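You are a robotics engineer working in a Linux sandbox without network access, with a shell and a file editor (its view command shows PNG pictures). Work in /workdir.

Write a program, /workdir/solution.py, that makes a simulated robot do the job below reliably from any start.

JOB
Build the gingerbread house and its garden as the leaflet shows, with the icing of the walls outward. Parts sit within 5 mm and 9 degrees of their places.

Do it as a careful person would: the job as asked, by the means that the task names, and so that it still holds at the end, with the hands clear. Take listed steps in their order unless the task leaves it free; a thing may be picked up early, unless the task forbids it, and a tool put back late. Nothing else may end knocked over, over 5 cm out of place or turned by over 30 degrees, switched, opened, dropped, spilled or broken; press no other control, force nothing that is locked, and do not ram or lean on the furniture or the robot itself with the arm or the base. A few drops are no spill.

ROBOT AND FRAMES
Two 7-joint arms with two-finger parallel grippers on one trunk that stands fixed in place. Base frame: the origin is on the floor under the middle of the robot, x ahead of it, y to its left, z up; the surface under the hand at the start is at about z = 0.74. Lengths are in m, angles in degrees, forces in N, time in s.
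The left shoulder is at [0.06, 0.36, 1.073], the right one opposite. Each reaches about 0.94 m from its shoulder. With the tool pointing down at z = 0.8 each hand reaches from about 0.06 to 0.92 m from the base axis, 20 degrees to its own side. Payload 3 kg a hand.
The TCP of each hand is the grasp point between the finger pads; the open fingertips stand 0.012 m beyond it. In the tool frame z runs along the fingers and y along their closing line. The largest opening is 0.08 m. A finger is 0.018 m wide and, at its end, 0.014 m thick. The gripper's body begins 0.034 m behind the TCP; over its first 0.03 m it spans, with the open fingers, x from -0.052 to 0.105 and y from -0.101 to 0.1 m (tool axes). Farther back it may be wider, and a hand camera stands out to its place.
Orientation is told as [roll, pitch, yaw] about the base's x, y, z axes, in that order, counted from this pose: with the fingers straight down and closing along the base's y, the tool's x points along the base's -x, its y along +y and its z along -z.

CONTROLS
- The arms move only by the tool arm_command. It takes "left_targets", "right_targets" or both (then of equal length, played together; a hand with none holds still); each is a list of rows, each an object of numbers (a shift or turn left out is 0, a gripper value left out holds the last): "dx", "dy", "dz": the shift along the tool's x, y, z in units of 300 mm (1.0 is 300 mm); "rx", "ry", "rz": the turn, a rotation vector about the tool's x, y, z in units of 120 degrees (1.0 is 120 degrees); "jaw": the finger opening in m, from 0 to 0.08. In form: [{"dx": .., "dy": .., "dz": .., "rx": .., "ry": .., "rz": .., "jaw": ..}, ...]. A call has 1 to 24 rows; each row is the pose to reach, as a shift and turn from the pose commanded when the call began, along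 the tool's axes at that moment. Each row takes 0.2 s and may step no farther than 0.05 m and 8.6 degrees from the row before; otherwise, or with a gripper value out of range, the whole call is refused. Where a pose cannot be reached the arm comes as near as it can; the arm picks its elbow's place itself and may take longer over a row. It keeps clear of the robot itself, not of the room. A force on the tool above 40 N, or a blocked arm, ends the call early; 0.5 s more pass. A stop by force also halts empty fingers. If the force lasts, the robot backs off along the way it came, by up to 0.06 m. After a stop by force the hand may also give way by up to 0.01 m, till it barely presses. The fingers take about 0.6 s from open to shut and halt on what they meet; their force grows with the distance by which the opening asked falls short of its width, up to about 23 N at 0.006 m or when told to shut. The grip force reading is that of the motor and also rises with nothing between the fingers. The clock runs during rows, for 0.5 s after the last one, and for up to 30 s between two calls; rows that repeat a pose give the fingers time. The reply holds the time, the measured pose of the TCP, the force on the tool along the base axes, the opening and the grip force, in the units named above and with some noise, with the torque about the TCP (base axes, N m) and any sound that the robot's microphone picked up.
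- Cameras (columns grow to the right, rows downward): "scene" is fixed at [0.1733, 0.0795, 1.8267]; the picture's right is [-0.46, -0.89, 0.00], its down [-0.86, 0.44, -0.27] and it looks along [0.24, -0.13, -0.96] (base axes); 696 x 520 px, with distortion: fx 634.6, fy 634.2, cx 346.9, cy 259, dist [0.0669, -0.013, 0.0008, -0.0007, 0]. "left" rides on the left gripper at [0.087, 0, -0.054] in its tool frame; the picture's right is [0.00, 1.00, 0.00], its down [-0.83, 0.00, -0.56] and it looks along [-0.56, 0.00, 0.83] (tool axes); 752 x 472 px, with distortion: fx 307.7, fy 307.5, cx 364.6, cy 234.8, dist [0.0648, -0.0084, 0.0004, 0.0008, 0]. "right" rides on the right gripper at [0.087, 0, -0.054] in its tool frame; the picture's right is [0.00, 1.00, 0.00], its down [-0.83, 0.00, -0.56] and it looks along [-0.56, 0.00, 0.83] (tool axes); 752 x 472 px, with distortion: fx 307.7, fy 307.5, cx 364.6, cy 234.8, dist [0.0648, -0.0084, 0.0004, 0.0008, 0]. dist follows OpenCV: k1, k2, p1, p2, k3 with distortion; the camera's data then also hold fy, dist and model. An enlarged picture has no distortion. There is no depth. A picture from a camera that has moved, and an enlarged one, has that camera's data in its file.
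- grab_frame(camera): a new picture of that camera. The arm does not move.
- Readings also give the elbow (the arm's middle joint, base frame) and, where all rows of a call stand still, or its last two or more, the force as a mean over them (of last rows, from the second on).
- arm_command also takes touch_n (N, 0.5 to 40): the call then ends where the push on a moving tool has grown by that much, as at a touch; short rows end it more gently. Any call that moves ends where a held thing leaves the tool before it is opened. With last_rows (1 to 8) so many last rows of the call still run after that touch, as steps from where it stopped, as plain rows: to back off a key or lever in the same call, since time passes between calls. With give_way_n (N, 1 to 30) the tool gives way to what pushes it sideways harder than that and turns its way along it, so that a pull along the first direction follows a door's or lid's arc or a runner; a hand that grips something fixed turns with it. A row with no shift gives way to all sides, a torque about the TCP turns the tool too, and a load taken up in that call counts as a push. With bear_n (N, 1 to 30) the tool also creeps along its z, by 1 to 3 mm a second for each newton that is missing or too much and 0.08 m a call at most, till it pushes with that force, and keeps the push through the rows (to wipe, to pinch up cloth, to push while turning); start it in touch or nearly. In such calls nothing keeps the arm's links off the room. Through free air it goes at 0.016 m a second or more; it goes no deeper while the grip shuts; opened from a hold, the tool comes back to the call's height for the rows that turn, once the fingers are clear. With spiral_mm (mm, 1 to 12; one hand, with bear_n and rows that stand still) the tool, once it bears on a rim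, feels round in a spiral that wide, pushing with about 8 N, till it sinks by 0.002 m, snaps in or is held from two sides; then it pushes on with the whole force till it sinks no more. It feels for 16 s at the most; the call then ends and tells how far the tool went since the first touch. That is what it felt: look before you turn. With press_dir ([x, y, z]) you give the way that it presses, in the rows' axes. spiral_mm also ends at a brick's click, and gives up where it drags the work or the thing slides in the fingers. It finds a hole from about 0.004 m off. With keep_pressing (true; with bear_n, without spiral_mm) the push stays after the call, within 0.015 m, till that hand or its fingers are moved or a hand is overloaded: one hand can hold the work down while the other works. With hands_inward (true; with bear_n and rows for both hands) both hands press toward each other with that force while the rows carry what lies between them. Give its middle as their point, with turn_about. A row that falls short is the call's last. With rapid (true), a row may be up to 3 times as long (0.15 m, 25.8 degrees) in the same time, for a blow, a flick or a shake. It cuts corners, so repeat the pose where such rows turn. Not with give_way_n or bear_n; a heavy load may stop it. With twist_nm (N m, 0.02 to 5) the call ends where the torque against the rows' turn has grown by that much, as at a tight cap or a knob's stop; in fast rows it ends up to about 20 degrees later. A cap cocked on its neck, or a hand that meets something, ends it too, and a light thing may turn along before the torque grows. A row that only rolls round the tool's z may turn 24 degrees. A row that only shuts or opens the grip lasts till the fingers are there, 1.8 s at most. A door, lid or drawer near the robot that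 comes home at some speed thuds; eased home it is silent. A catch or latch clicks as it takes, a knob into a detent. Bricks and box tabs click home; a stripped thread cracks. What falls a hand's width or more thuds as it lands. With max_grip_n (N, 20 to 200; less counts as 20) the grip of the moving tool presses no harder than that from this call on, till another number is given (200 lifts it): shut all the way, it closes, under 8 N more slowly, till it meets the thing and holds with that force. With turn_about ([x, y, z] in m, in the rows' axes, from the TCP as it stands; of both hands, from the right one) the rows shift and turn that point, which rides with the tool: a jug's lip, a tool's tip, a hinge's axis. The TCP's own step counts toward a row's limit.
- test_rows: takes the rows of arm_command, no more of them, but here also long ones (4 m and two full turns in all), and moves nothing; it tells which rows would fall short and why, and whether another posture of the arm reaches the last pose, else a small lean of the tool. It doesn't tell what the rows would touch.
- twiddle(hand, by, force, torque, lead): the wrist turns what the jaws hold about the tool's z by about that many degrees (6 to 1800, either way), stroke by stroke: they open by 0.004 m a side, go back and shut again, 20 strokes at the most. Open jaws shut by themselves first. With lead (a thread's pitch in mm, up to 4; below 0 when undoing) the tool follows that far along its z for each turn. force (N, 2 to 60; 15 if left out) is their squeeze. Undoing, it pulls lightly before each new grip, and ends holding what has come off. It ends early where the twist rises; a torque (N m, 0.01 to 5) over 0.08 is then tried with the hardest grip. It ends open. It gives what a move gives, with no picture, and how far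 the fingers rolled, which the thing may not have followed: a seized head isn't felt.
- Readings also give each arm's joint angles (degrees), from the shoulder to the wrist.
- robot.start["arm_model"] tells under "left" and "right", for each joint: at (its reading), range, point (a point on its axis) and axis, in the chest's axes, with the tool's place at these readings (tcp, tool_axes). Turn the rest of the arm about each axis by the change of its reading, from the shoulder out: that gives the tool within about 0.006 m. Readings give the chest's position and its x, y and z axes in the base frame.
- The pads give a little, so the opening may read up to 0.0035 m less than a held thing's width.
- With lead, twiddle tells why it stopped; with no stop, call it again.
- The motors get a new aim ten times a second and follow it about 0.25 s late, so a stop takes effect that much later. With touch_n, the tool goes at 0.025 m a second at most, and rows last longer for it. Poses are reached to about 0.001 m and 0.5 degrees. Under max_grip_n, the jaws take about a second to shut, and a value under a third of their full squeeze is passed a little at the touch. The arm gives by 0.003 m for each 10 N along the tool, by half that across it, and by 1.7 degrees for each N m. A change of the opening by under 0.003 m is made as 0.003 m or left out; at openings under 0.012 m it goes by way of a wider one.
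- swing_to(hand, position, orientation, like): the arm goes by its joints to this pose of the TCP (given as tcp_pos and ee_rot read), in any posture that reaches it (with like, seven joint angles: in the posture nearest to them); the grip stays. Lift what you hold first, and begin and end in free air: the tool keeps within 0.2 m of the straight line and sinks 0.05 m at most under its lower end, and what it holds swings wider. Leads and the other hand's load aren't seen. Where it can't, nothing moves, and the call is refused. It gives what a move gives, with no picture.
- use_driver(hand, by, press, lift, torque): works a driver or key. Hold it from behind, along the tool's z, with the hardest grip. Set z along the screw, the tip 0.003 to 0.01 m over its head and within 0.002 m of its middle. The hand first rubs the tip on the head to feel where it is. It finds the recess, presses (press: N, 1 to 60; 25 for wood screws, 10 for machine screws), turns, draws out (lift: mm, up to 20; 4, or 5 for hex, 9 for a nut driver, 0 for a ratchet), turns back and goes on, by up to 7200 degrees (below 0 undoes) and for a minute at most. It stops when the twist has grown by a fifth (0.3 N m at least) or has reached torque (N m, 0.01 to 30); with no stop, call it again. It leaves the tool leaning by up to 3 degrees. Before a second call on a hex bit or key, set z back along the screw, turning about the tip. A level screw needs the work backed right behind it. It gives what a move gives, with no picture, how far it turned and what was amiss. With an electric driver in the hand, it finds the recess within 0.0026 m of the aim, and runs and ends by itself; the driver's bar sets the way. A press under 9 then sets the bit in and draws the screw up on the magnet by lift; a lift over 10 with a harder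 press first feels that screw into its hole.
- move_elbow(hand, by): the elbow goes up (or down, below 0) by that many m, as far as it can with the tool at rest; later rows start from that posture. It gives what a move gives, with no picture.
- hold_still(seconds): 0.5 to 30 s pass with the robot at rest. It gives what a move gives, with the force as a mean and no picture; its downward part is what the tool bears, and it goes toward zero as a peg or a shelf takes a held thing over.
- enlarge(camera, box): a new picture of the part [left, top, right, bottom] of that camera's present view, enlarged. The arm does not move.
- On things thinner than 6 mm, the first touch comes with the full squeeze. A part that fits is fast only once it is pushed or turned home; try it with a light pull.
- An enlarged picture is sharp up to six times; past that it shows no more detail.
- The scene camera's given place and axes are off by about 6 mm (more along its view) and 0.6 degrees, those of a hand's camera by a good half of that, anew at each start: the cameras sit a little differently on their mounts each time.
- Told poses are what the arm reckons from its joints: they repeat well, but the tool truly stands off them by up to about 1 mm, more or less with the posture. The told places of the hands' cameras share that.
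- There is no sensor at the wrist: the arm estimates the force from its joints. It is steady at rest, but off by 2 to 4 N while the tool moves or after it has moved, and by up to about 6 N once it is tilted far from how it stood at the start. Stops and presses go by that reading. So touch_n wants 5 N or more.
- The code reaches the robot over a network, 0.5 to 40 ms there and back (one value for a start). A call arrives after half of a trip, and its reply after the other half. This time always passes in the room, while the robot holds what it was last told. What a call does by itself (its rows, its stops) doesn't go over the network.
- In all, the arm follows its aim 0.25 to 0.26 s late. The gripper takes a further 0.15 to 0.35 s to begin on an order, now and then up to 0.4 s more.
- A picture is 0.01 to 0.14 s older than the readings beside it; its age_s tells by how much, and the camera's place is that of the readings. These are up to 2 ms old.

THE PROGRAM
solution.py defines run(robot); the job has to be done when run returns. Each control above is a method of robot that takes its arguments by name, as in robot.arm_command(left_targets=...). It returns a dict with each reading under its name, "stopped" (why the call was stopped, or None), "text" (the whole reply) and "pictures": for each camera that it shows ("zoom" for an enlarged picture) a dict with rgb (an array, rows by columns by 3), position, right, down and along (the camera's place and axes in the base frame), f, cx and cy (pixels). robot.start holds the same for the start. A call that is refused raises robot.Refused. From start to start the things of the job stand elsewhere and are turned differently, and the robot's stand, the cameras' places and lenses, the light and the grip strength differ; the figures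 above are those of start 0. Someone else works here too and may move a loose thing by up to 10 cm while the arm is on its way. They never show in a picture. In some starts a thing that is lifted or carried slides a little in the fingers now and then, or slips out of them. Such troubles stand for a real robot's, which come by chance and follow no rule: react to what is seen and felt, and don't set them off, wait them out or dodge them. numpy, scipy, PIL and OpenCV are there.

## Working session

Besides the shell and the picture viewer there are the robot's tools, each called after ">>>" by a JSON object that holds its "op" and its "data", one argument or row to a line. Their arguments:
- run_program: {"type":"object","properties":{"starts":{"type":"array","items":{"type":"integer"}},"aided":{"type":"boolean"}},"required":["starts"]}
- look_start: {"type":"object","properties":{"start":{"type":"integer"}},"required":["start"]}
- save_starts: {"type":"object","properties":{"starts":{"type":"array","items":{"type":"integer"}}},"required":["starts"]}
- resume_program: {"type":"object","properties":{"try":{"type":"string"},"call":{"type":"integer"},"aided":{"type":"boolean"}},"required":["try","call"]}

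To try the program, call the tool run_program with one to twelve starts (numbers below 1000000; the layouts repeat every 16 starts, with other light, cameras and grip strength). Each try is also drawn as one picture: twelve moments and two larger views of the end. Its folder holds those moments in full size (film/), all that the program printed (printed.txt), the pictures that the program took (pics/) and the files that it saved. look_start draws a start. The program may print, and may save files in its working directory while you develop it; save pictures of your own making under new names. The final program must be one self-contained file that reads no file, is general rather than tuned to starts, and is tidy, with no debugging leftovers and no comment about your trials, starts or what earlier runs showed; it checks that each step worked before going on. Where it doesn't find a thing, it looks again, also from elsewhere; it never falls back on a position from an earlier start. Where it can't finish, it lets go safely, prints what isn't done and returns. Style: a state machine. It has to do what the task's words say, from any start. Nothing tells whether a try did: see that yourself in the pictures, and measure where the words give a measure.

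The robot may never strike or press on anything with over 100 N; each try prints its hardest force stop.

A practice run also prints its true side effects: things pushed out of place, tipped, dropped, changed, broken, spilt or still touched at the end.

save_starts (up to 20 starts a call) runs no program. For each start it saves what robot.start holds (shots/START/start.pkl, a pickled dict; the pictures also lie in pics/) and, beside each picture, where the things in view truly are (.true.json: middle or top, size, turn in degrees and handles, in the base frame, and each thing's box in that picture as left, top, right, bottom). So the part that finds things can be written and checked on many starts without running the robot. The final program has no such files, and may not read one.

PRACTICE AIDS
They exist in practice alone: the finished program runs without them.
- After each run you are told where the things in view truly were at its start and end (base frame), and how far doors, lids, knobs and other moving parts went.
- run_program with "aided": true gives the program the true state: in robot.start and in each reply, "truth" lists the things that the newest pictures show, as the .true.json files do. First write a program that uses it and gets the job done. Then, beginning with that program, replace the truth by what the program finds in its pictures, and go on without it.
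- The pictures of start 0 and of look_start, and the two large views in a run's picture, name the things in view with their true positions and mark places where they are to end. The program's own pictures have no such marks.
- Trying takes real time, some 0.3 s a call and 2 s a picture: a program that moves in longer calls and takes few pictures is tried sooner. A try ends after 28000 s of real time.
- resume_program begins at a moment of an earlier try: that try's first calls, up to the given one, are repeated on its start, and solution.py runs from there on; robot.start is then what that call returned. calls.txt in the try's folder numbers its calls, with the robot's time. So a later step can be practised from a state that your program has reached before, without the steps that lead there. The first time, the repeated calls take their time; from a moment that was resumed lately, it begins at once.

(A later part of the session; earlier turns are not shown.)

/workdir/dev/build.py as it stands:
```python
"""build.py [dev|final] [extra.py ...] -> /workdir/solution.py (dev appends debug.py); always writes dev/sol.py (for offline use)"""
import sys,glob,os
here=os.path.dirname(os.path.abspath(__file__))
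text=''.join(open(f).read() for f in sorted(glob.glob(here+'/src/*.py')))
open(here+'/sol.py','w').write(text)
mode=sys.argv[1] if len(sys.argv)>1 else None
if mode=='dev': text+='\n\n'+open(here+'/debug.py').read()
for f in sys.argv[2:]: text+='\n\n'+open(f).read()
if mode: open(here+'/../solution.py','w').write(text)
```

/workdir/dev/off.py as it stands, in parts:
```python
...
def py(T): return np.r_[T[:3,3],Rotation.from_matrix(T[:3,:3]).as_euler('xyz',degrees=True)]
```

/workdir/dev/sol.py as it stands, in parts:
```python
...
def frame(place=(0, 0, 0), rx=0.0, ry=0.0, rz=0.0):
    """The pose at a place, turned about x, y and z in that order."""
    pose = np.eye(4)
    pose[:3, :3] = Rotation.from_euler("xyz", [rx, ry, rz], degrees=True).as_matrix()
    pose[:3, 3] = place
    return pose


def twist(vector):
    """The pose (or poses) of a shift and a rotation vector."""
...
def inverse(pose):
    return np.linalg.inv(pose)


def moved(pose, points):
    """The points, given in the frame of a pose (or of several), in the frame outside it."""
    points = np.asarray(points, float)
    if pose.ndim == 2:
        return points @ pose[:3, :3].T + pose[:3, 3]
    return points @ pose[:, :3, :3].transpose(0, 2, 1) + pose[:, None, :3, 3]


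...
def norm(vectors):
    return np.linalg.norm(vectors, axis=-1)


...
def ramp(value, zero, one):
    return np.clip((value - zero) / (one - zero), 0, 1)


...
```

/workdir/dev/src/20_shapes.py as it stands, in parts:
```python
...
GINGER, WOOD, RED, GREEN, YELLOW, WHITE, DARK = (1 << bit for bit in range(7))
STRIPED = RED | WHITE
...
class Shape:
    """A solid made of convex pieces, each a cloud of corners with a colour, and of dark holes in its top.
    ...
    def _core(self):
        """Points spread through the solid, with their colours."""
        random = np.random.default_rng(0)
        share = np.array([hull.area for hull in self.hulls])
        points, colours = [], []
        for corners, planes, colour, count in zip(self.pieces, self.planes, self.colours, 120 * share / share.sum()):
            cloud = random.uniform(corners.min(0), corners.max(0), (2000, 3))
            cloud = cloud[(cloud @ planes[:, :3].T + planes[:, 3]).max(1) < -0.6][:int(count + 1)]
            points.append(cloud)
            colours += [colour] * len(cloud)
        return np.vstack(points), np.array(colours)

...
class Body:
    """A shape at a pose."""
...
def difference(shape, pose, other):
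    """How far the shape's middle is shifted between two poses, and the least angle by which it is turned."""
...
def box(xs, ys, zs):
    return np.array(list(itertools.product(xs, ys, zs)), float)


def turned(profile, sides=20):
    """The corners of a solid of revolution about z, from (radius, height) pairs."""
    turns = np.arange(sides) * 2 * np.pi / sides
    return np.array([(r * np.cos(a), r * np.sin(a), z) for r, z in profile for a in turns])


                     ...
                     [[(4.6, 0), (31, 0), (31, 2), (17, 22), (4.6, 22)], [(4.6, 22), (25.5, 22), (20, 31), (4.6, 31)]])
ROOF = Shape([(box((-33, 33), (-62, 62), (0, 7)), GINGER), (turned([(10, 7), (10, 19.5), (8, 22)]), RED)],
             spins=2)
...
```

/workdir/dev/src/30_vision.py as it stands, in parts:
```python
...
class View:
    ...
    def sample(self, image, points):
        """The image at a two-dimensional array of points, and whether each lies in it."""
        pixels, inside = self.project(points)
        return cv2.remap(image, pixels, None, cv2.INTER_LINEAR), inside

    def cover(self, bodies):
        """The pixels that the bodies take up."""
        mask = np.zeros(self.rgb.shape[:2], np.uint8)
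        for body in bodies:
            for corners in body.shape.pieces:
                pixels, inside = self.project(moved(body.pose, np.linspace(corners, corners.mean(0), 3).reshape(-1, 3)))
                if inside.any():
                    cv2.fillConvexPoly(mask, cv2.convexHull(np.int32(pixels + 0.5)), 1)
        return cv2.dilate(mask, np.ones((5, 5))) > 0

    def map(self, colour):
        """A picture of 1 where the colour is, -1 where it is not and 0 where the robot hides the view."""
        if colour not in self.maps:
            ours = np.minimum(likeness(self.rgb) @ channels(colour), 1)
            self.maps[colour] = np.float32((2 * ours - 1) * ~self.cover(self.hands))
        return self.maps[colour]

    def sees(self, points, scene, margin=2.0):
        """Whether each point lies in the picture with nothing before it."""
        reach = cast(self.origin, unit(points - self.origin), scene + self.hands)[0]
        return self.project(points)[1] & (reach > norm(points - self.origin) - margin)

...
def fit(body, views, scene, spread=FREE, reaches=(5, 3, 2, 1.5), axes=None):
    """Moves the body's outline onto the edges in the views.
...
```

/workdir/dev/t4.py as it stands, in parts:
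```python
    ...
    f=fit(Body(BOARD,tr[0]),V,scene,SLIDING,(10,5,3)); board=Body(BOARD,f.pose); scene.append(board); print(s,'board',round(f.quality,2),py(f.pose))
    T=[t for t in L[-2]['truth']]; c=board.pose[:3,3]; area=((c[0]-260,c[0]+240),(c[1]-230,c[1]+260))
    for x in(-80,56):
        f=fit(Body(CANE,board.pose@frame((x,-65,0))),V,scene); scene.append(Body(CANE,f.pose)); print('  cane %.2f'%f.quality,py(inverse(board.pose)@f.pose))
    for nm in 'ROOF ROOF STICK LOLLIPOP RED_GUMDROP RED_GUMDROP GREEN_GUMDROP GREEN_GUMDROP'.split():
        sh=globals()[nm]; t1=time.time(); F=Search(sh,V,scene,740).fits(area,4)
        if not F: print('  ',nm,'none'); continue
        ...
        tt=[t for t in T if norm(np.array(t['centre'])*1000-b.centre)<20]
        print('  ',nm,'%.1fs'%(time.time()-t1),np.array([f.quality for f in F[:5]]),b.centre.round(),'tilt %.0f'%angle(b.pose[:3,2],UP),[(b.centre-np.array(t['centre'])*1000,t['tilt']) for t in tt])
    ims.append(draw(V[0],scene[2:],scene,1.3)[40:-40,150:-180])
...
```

View /workdir/pics/a.png

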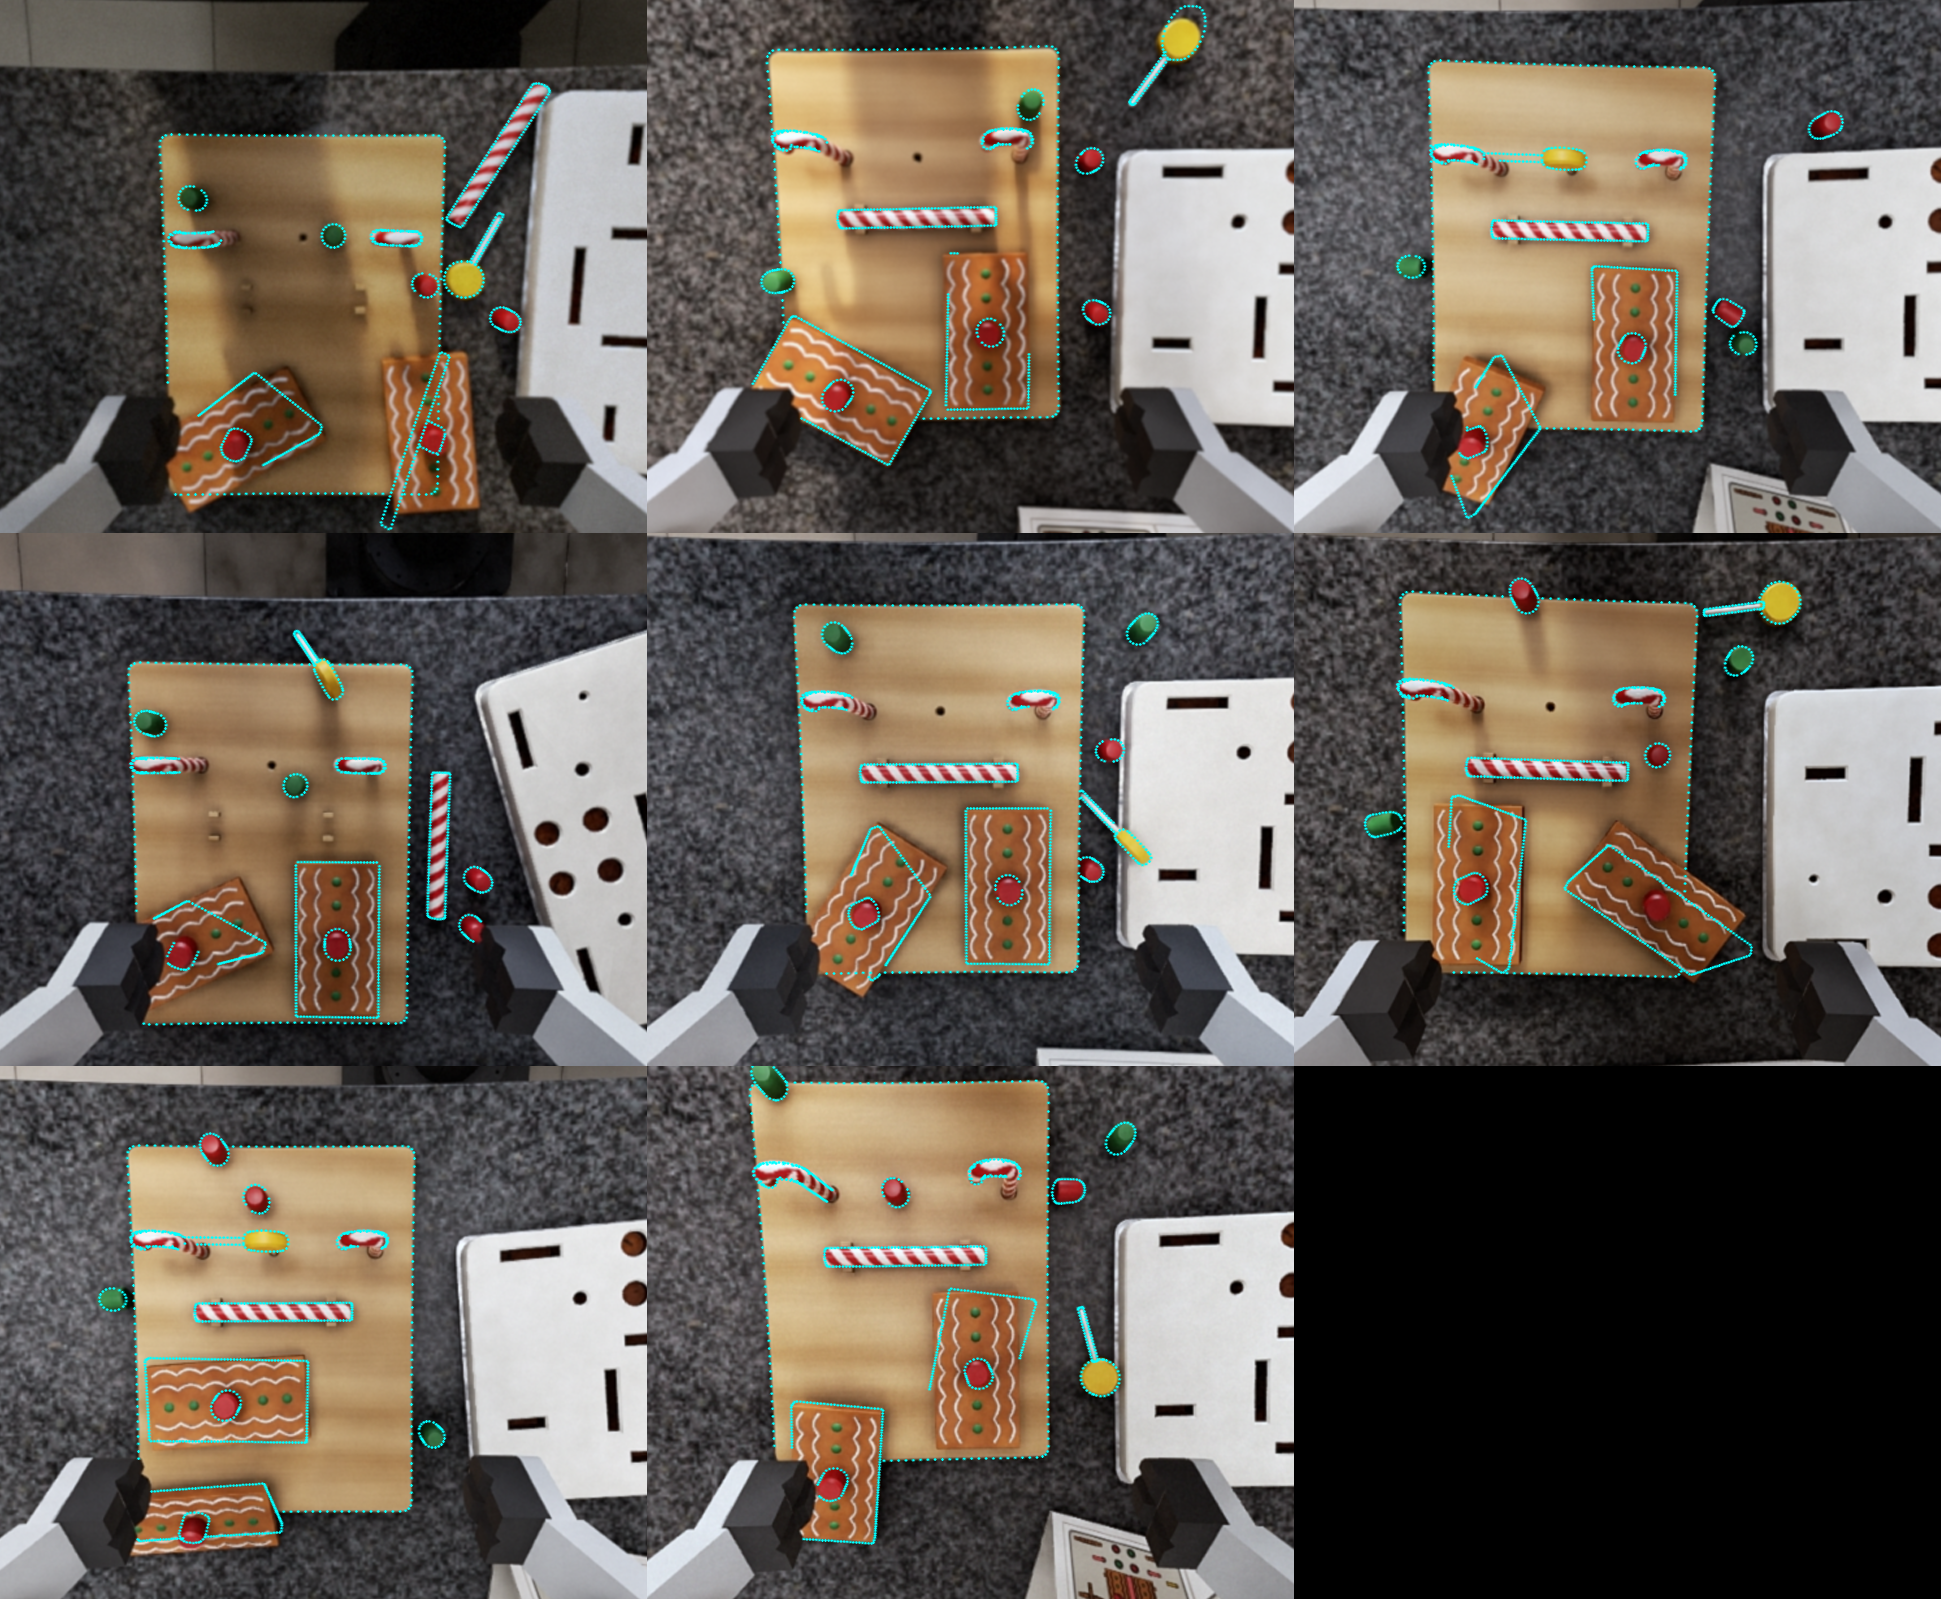

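```bash
cd /workdir/dev; python - <<'E'
p='src/20_shapes.py'; t=open(p).read()
t=t.replace('''ROOF = Shape([(box((-33, 33), (-62, 62), (0, 7)), GINGER), (turned([(10, 7), (10, 19.5), (8, 22)]), RED)],''','''ROOF = Shape([(turned([(10, 7), (10, 19.5), (8, 22)]), RED), (box((-33, 33), (-62, 62), (0, 7)), GINGER)],''')
t=t.replace('''            cloud = cloud[(cloud @ planes[:, :3].T + planes[:, 3]).max(1) < -0.6][:int(count + 1)]
            points.append(cloud)
            colours += [colour] * len(cloud)
''','''            cloud = cloud[(cloud @ planes[:, :3].T + planes[:, 3]).max(1) < -1.0]
            gap = norm(cloud - cloud.mean(0))
            for _ in range(max(int(count), 6)):
                points.append(cloud[np.argmax(gap)])
                colours.append(colour)
                gap = np.minimum(gap, norm(cloud - points[-1]))
''').replace("120 * share","80 * share").replace("return np.vstack(points), np.array(colours)","return np.array(points), np.array(colours)")
open(p,'w').write(t)
E
cat > src/35_search.py <<'E'


def ground(points, slabs, table):
    """The height of the table, or of the slab on it, under each point."""
    height = np.full(points.shape[:-1], table)
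    for body in slabs:
        local = moved(inverse(body.pose), points)
        height[(np.abs(local[..., :2]) < body.shape.pieces[0][:, :2].max(0)).all(-1)] = body.pose[2, 3]
    return height


class Search:
    """Looks for a loose thing in views of a scene, by where its colours agree in all of the views."""

    TURNS = twist(np.c_[np.zeros((2500, 3)), Rotation.random(2500, 0).as_rotvec(degrees=True)])

    def __init__(self, shape, views, scene, floor):
        self.shape, self.views, self.scene, self.floor = shape, views, scene, floor
        self.random = np.random.default_rng(0)
        self.mark = shape.colours[0]
        self.marked = shape.core[shape.core_colour == self.mark]
        self.maps = {colour: [self.unexplained(view, colour) for view in views] for colour in set(shape.colours)}

    def unexplained(self, view, colour):
        """The view's map of a colour with stripes and icing closed, and with 0 where known things have that colour."""
        colour = RED if colour == STRIPED else colour
        image = view.map(colour)
        if self.mark == STRIPED or colour == GINGER:
            width = int(view.focus[0] / (45 if colour == GINGER else 30)) | 1
            image = cv2.morphologyEx(image, cv2.MORPH_CLOSE, cv2.getStructuringElement(cv2.MORPH_ELLIPSE, (width, width)))
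        return image * ~view.cover(self.scene, colour)

    def seeds(self, area, count):
        """Points in the area, a pair of corners, where something of the thing's colour seems to be."""
        step, size = 4.0, norm(self.marked - self.marked.mean(0)).max()
        xs, ys, zs = (np.arange(low, high, step) for low, high in zip(*area))
        points = np.stack(np.meshgrid(zs, ys, xs, indexing="ij")[::-1], -1)
        votes = sum(np.maximum(view.sample(image, points.reshape(-1, len(xs), 3))[0], -0.5)
                    for view, image in zip(self.views, self.maps[self.mark])).reshape(points.shape[:3])
        votes = ndimage.gaussian_filter(np.maximum(votes - 0.8, 0) * (points[..., 2] > self.floor(points[0])),
                                        min(size / 3, 9) / step)
        seeds = []
        while len(seeds) < count and votes.max() > 0.03:
            seeds.append(points.reshape(-1, 3)[np.argmax(votes)])
            votes[norm(points - seeds[-1]) < min(1.3 * size, 30)] = 0
        return seeds

    def agreement(self, poses, weights):
        """For each pose: how well the thing would lie within its colours in the views, and above the ground."""
        total = 0.0
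        for colour, images in self.maps.items():
            points = moved(poses, self.shape.core[self.shape.core_colour == colour])
            values = sum(weight * view.sample(image, points)[0]
                         for view, image, weight in zip(self.views, images, weights) if weight) / weights.sum()
            total += (values - 2 * ramp(self.floor(points) - points[..., 2], 0, 8)).mean(1) / len(self.maps)
        return total

    def guesses(self, seed):
        """Some different poses near the seed that agree well with the views, each after its score."""
        weights = np.array([view.sees(seed + box((-5, 5), (-5, 5), (3,)), self.scene, 8).mean() for view in self.views])
        if np.count_nonzero(weights) < 2:
            return []
        anchor = frame(-self.marked.mean(0))
        poses, starts, guesses = frame(seed) @ self.TURNS, [], []
        for pose in poses[np.argsort(-self.agreement(poses @ anchor, weights))[:200]]:
            if len(starts) < 4 and all(difference(self.shape, pose, other)[1] > 35 for other in starts):
                starts.append(pose)
        for pose in starts:
            spread = np.r_[np.ptp(self.marked, axis=0) / 7 + 1.5, 10, 10, 10]
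            for _ in range(8):
                steps = self.random.normal(size=(120, 6)) * spread
                scores = self.agreement(pose @ twist(steps) @ anchor, weights)
                best = np.argsort(-scores)[:15]
                pose, spread = pose @ twist(steps[best].mean(0)), 0.4 * spread + 0.6 * steps[best].std(0)
            guesses.append((scores[best].mean(), pose @ anchor))
        return guesses

    def fits(self, area, count=6):
        """The fits of the shape in the area, the best first."""
        guesses = sorted((guess for seed in self.seeds(area, count) for guess in self.guesses(seed)), key=lambda g: -g[0])
        fits = [(score, fit(Body(self.shape, pose), self.views, self.scene, reaches=(6, 4, 2.5, 1.5)))
                for score, pose in guesses[:2 * count] if score > max(0.1, guesses[0][0] - 0.45)]
        return [found for _, found in sorted(fits, key=lambda pair: -pair[1].quality - 0.5 * pair[0])]
E
python - <<'E'
p='/workdir/dev/src/30_vision.py'; t=open(p).read()
t=t.replace('''    def cover(self, bodies):
        """The pixels that the bodies take up."""''','''    def cover(self, bodies, colour=-1):
        """The pixels that the bodies, or their pieces of one colour, take up."""''')
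t=t.replace('''            for corners in body.shape.pieces:
                pixels''','''            for corners in itertools.compress(body.shape.pieces, body.shape.colours & colour):
                pixels''')
open(p,'w').write(t)
p='/workdir/dev/t4.py'; t=open(p).read()
t=t.replace("area=((c[0]-260,c[0]+240),(c[1]-230,c[1]+260))","area=((c[0]-260,c[1]-230,743),(c[0]+240,c[1]+260,820)); slabs=scene[:3]; floor=lambda P: ground(P,slabs,740.)")
t=t.replace("Search(sh,V,scene,740).fits(area,4)","Search(sh,V,scene,floor).fits(area,6)")
t=t.replace("board.pose@frame((x,-65,0))),V,scene)","board.pose@frame((x,-65,0),ry=3)),V,scene,(1,1,.5,1.5,1.5,20),axes=board.pose@frame((x,-65,0)))")
t=t.replace("print('  cane %.2f'%f.quality,py(inverse(board.pose)@f.pose))","print('  cane %.2f'%f.quality,py(inverse(board.pose)@f.pose).round(1),end='')")
t=t.replace("print('  ',nm,'%.1fs'","if 'GUM' not in nm: print('  ',nm,'%.1fs'")
open(p,'w').write(t)
E
python build.py; python t4.py
```

```text
21 board 0.58 [ 445.25 -265.62  759.47    0.03    0.    -89.94]
  cane 0.64 [-79.6 -66.5   0.2  -0.4   2.6  -2.2]  cane 0.58 [ 56.7 -65.7   0.3  -0.2   3.4  -1.2]   ROOF 1.4s [0.86 0.86 0.75 0.74 0.75] [ 536. -165.  771.] tilt 0 [(array([ 0.68, -0.67,  2.23]), 0)]
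   ROOF 1.2s [0.76 0.75 0.75 0.58 0.39] [ 541. -319.  769.] tilt 10 [(array([ 1.3 , -1.62, -0.09]), 0)]
   STICK 0.8s [0.95 0.95 0.93 0.94 0.95] [ 316. -112.  749.] tilt 90 [(array([-0.24, -0.38,  1.55]), 12)]
   LOLLIPOP 1.2s [0.92 0.92 0.92 0.91 0.92] [ 393. -123.  748.] tilt 88 []
22 board 0.56 [ 543.58 -324.61  758.52    0.     -0.01  -88.94]
  cane 0.62 [-80.2 -65.9   0.1   0.1   2.2  -1.6]  cane 0.47 [ 56.5 -66.    0.2   0.6   2.9   0.6]   ROOF 1.1s [0.91 0.84 0.45 0.41 0.4 ] [ 615. -271.  771.] tilt 1 [(array([-0.38,  1.43,  1.99]), 0)]
   ROOF 1.0s [0.84 0.84 0.77 0.35 0.28] [ 662. -386.  771.] tilt 1 [(array([-0.5 ,  0.85,  2.18]), 0)]
   STICK 1.0s [0.81 0.79 0.79 0.77 0.76] [ 525. -326.  765.] tilt 87 [(array([-0.51, -0.67,  0.19]), 0)]
   LOLLIPOP 0.5s [0.73 0.5  0.48 0.46] [ 411. -138.  748.] tilt 88 []
23 board 0.68 [ 440.06 -425.79  757.32   -0.02    0.01  -91.68]
  cane 0.74 [-79.7 -66.5   0.1  -0.8   2.   -0.8]  cane 0.69 [ 56.9 -66.1   0.2  -0.2   2.6   0.8]   ROOF 1.4s [0.88 0.82 0.82 0.5  0.45] [ 513. -375.  770.] tilt 0 [(array([-0.53,  0.54,  0.91]), 0)]
   ROOF 1.0s [0.82 0.81 0.81 0.35 0.25] [ 587. -504.  768.] tilt 15 [(array([1.17, 0.42, 0.43]), 15)]
   STICK 1.1s [0.85 0.84 0.82 0.82 0.8 ] [ 422. -425.  763.] tilt 89 [(array([ 0.05,  0.31, -1.62]), 0)]
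   LOLLIPOP 1.3s [0.62 0.61 0.61 0.61 0.6 ] [ 373. -446.  799.] tilt 82 []
24 board 0.65 [ 597.49 -266.51  757.83    0.03    0.01  -89.85]
  cane 0.80 [-80.2 -66.7  -0.3  -0.7   2.4  -1.7]  cane 0.80 [ 56.6 -66.    0.2  -0.3   3.5   0.3]   ROOF 1.1s [0.85 0.86 0.86 0.38 0.37] [ 671. -214.  770.] tilt 0 [(array([1.71, 1.91, 0.9 ]), 0)]
   ROOF 1.0s [0.86 0.68 0.43 0.37 0.36] [ 677. -335.  770.] tilt 0 [(array([0.75, 1.45, 0.8 ]), 0)]
   STICK 0.6s [0.92 0.9  0.9  0.9 ] [ 596. -130.  748.] tilt 90 [(array([0.19, 0.79, 0.97]), 150)]
   LOLLIPOP 1.1s [0.9  0.89 0.9  0.9  0.89] [ 451. -232.  761.] tilt 57 []
26 board 0.6 [ 494.1  -265.5   757.16   -0.01   -0.    -89.95]
  cane 0.84 [-79.2 -66.    0.2  -0.1   1.9  -0.6]  cane 0.83 [ 57.1 -65.5   0.4   0.1   2.2  -0.1]   ROOF 1.3s [0.88 0.88 0.85 0.85 0.88] [ 566. -213.  769.] tilt 0 [(array([-0.6 , -0.24,  0.33]), 0)]
   ROOF 1.0s [0.85 0.85 0.58 0.47 0.47] [ 585. -322.  769.] tilt 0 [(array([-0.5 , -0.23,  0.31]), 0)]
   STICK 0.9s [0.88 0.86 0.87 0.86 0.87] [ 476. -266.  764.] tilt 88 [(array([-0.83, -1.34, -1.25]), 0)]
   LOLLIPOP 1.2s [0.9  0.9  0.9  0.9  0.91] [ 518. -132.  761.] tilt 56 []
27 board 0.6 [ 540.1  -375.86  757.65   -0.      0.01  -91.35]
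  cane 0.77 [-80.1 -66.    0.2   0.1   1.6  -0.7]  cane 0.70 [ 56.4 -65.8   0.4  -0.    2.2  -0.6]   ROOF 1.3s [0.92 0.84 0.84 0.79 0.51] [ 624. -293.  770.] tilt 1 [(array([-1.02, -1.66,  1.09]), 0)]
   ROOF 1.0s [0.84 0.84 0.8  0.53 0.49] [ 611. -429.  769.] tilt 5 [(array([ 0.49, -1.15, -0.27]), 0)]
   STICK 0.9s [0.83 0.82 0.83 0.83 0.84] [ 522. -374.  763.] tilt 91 [(array([ 0.26,  0.12, -2.23]), 0)]
   LOLLIPOP 1.1s [0.91 0.9  0.88 0.88 0.9 ] [ 395. -221.  743.] tilt 82 []
28 board 0.62 [ 594.1  -314.74  756.95    0.01   -0.    -89.9 ]
  cane 0.80 [-79.9 -66.4   0.1  -0.6   2.2  -1.2]  cane 0.77 [ 56.2 -66.3   0.3  -0.4   3.   -0.6]   ROOF 1.2s [0.9  0.88 0.87 0.84 0.82] [ 647. -350.  770.] tilt 0 [(array([-1.31,  0.73,  0.96]), 0)]
   ROOF 1.1s [0.82 0.82 0.79 0.79 0.79] [ 746. -378.  766.] tilt 30 [(array([-1.11,  0.76, -0.84]), 27)]
   STICK 1.0s [0.86 0.89 0.86 0.84 0.85] [ 576. -315.  764.] tilt 92 [(array([-1.05, -0.34, -1.38]), 0)]
   LOLLIPOP 1.2s [0.6  0.59 0.59 0.59 0.58] [ 528. -337.  800.] tilt 85 []
30 board 0.66 [ 420.6  -422.83  757.22   -0.01   -0.    -89.23]
  cane 0.73 [-80.  -65.6   0.3   0.5   2.7  -1.3]  cane 0.72 [ 57.  -65.8  -0.    0.5   2.1   1.8]   ROOF 1.2s [0.94 0.93 0.93 0.83 0.53] [ 492. -369.  770.] tilt 0 [(array([ 0.7 , -0.31,  1.36]), 0)]
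   ROOF 1.1s [0.93 0.93 0.93 0.93 0.38] [ 578. -482.  766.] tilt 14 [(array([ 1.23, -1.14, -0.62]), 14)]
   STICK 0.9s [0.86 0.88 0.85 0.83 0.85] [ 402. -422.  763.] tilt 89 [(array([ 0.36,  0.79, -2.  ]), 0)]
   LOLLIPOP 1.1s [0.92 0.91 0.92 0.91 0.77] [ 479. -273.  745.] tilt 85 []
```

View /workdir/pics/a.png

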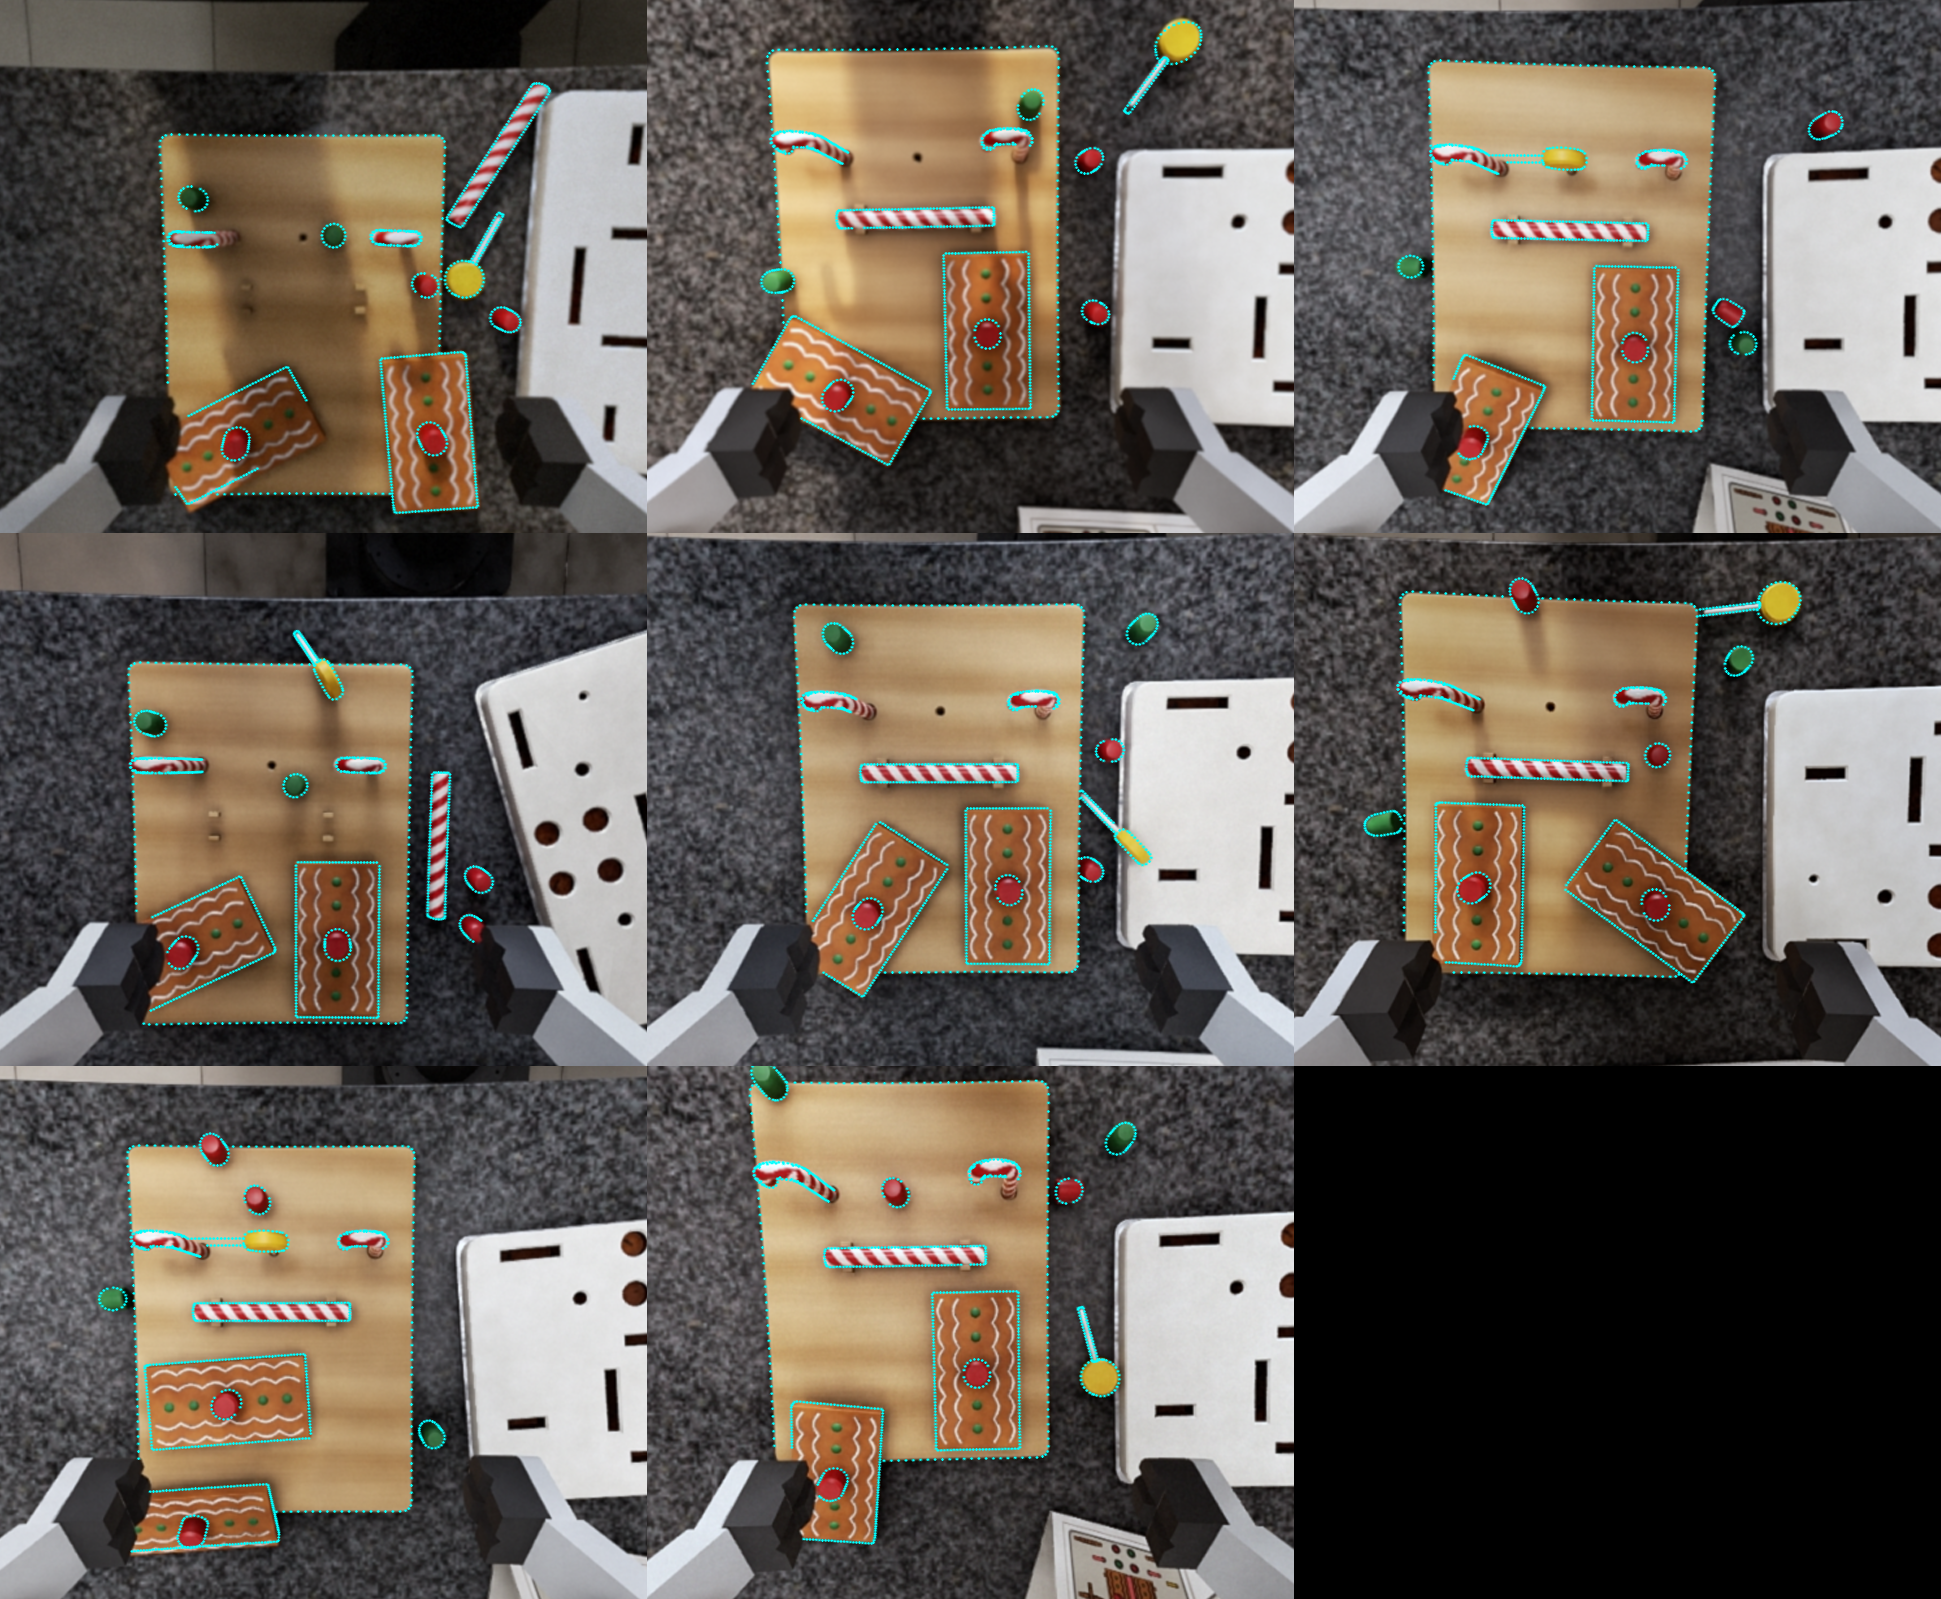

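```bash
cd /workdir
python - <<'E'
import pickle,glob,json
fs=sorted(glob.glob('/workdir/runs/008_start4/pics/*.json'))
for f in fs[3:9]: print(f[-14:],open(f).read()[:330].replace('\n','').replace('  ',''))
E
head -c 1500 runs/008_start4/calls.txt; df -h /workdir | tail -1
```

```text
/004_zoom.json {"position": [0.5172, -0.2132, 1.0045], "right": [0.0066, 1.0, -0.0053], "down": [1.0, -0.0066, 0.0057], "along": [0.0057, -0.0053, -1.0], "f": 812.6, "cx": 377.9, "cy": 235.2, "age_s": 0.046}
/008_zoom.json {"position": [0.6399, -0.6086, 0.8744], "right": [-0.9786, -0.2054, 0.0042], "down": [-0.0686, 0.3459, 0.9358], "along": [-0.1936, 0.9155, -0.3527], "f": 1663.8, "cx": 379.2, "cy": 234.7, "age_s": 0.042}
/011_zoom.json {"position": [0.7156, -0.3355, 0.9179], "right": [-0.004, -1.0, -0.0003], "down": [-0.3559, 0.0011, 0.9345], "along": [-0.9345, 0.0039, -0.3559], "f": 1999.1, "cx": 380.0, "cy": 234.7, "age_s": 0.045}
/015_zoom.json {"position": [0.3387, -0.5312, 0.9073], "right": [-1.0, 0.0021, -0.0038], "down": [-0.0024, 0.4355, 0.9002], "along": [0.0036, 0.9002, -0.4355], "f": 2154.7, "cx": 380.3, "cy": 234.3, "age_s": 0.045}
/019_zoom.json {"position": [0.3297, -0.0914, 0.9896], "right": [0.0032, 1.0, 0.0038], "down": [1.0, -0.0032, 0.0063], "along": [0.0063, 0.0038, -1.0], "f": 1134.7, "cx": 378.4, "cy": 235.0, "age_s": 0.032}
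/023_zoom.json {"position": [0.4316, -0.3079, 0.8933], "right": [-0.9069, -0.4213, -0.0016], "down": [-0.2178, 0.4656, 0.8578], "along": [-0.3606, 0.7783, -0.514], "f": 1323.2, "cx": 378.8, "cy": 235.1, "age_s": 0.031}
1 1.8 s arm_command
2 3.2 s swing_to
3 4.2 s hold_still
4 4.2 s enlarge
5 8.1 s swing_to
6 9.2 s hold_still
7 9.2 s enlarge
8 10.9 s swing_to
9 12.0 s hold_still
10 12.0 s enlarge
11 14.7 s swing_to
12 15.8 s hold_still
13 15.8 s enlarge
14 20.6 s swing_to
15 21.6 s hold_still
16 21.6 s enlarge
17 24.8 s swing_to
18 25.8 s hold_still
19 25.9 s enlarge
20 30.3 s swing_to
21 31.3 s hold_still
22 31.3 s enlarge
23 34.3 s swing_to
24 35.3 s hold_still
25 35.3 s enlarge
/dev/vda        252G  2.3G   79G   3% /
```

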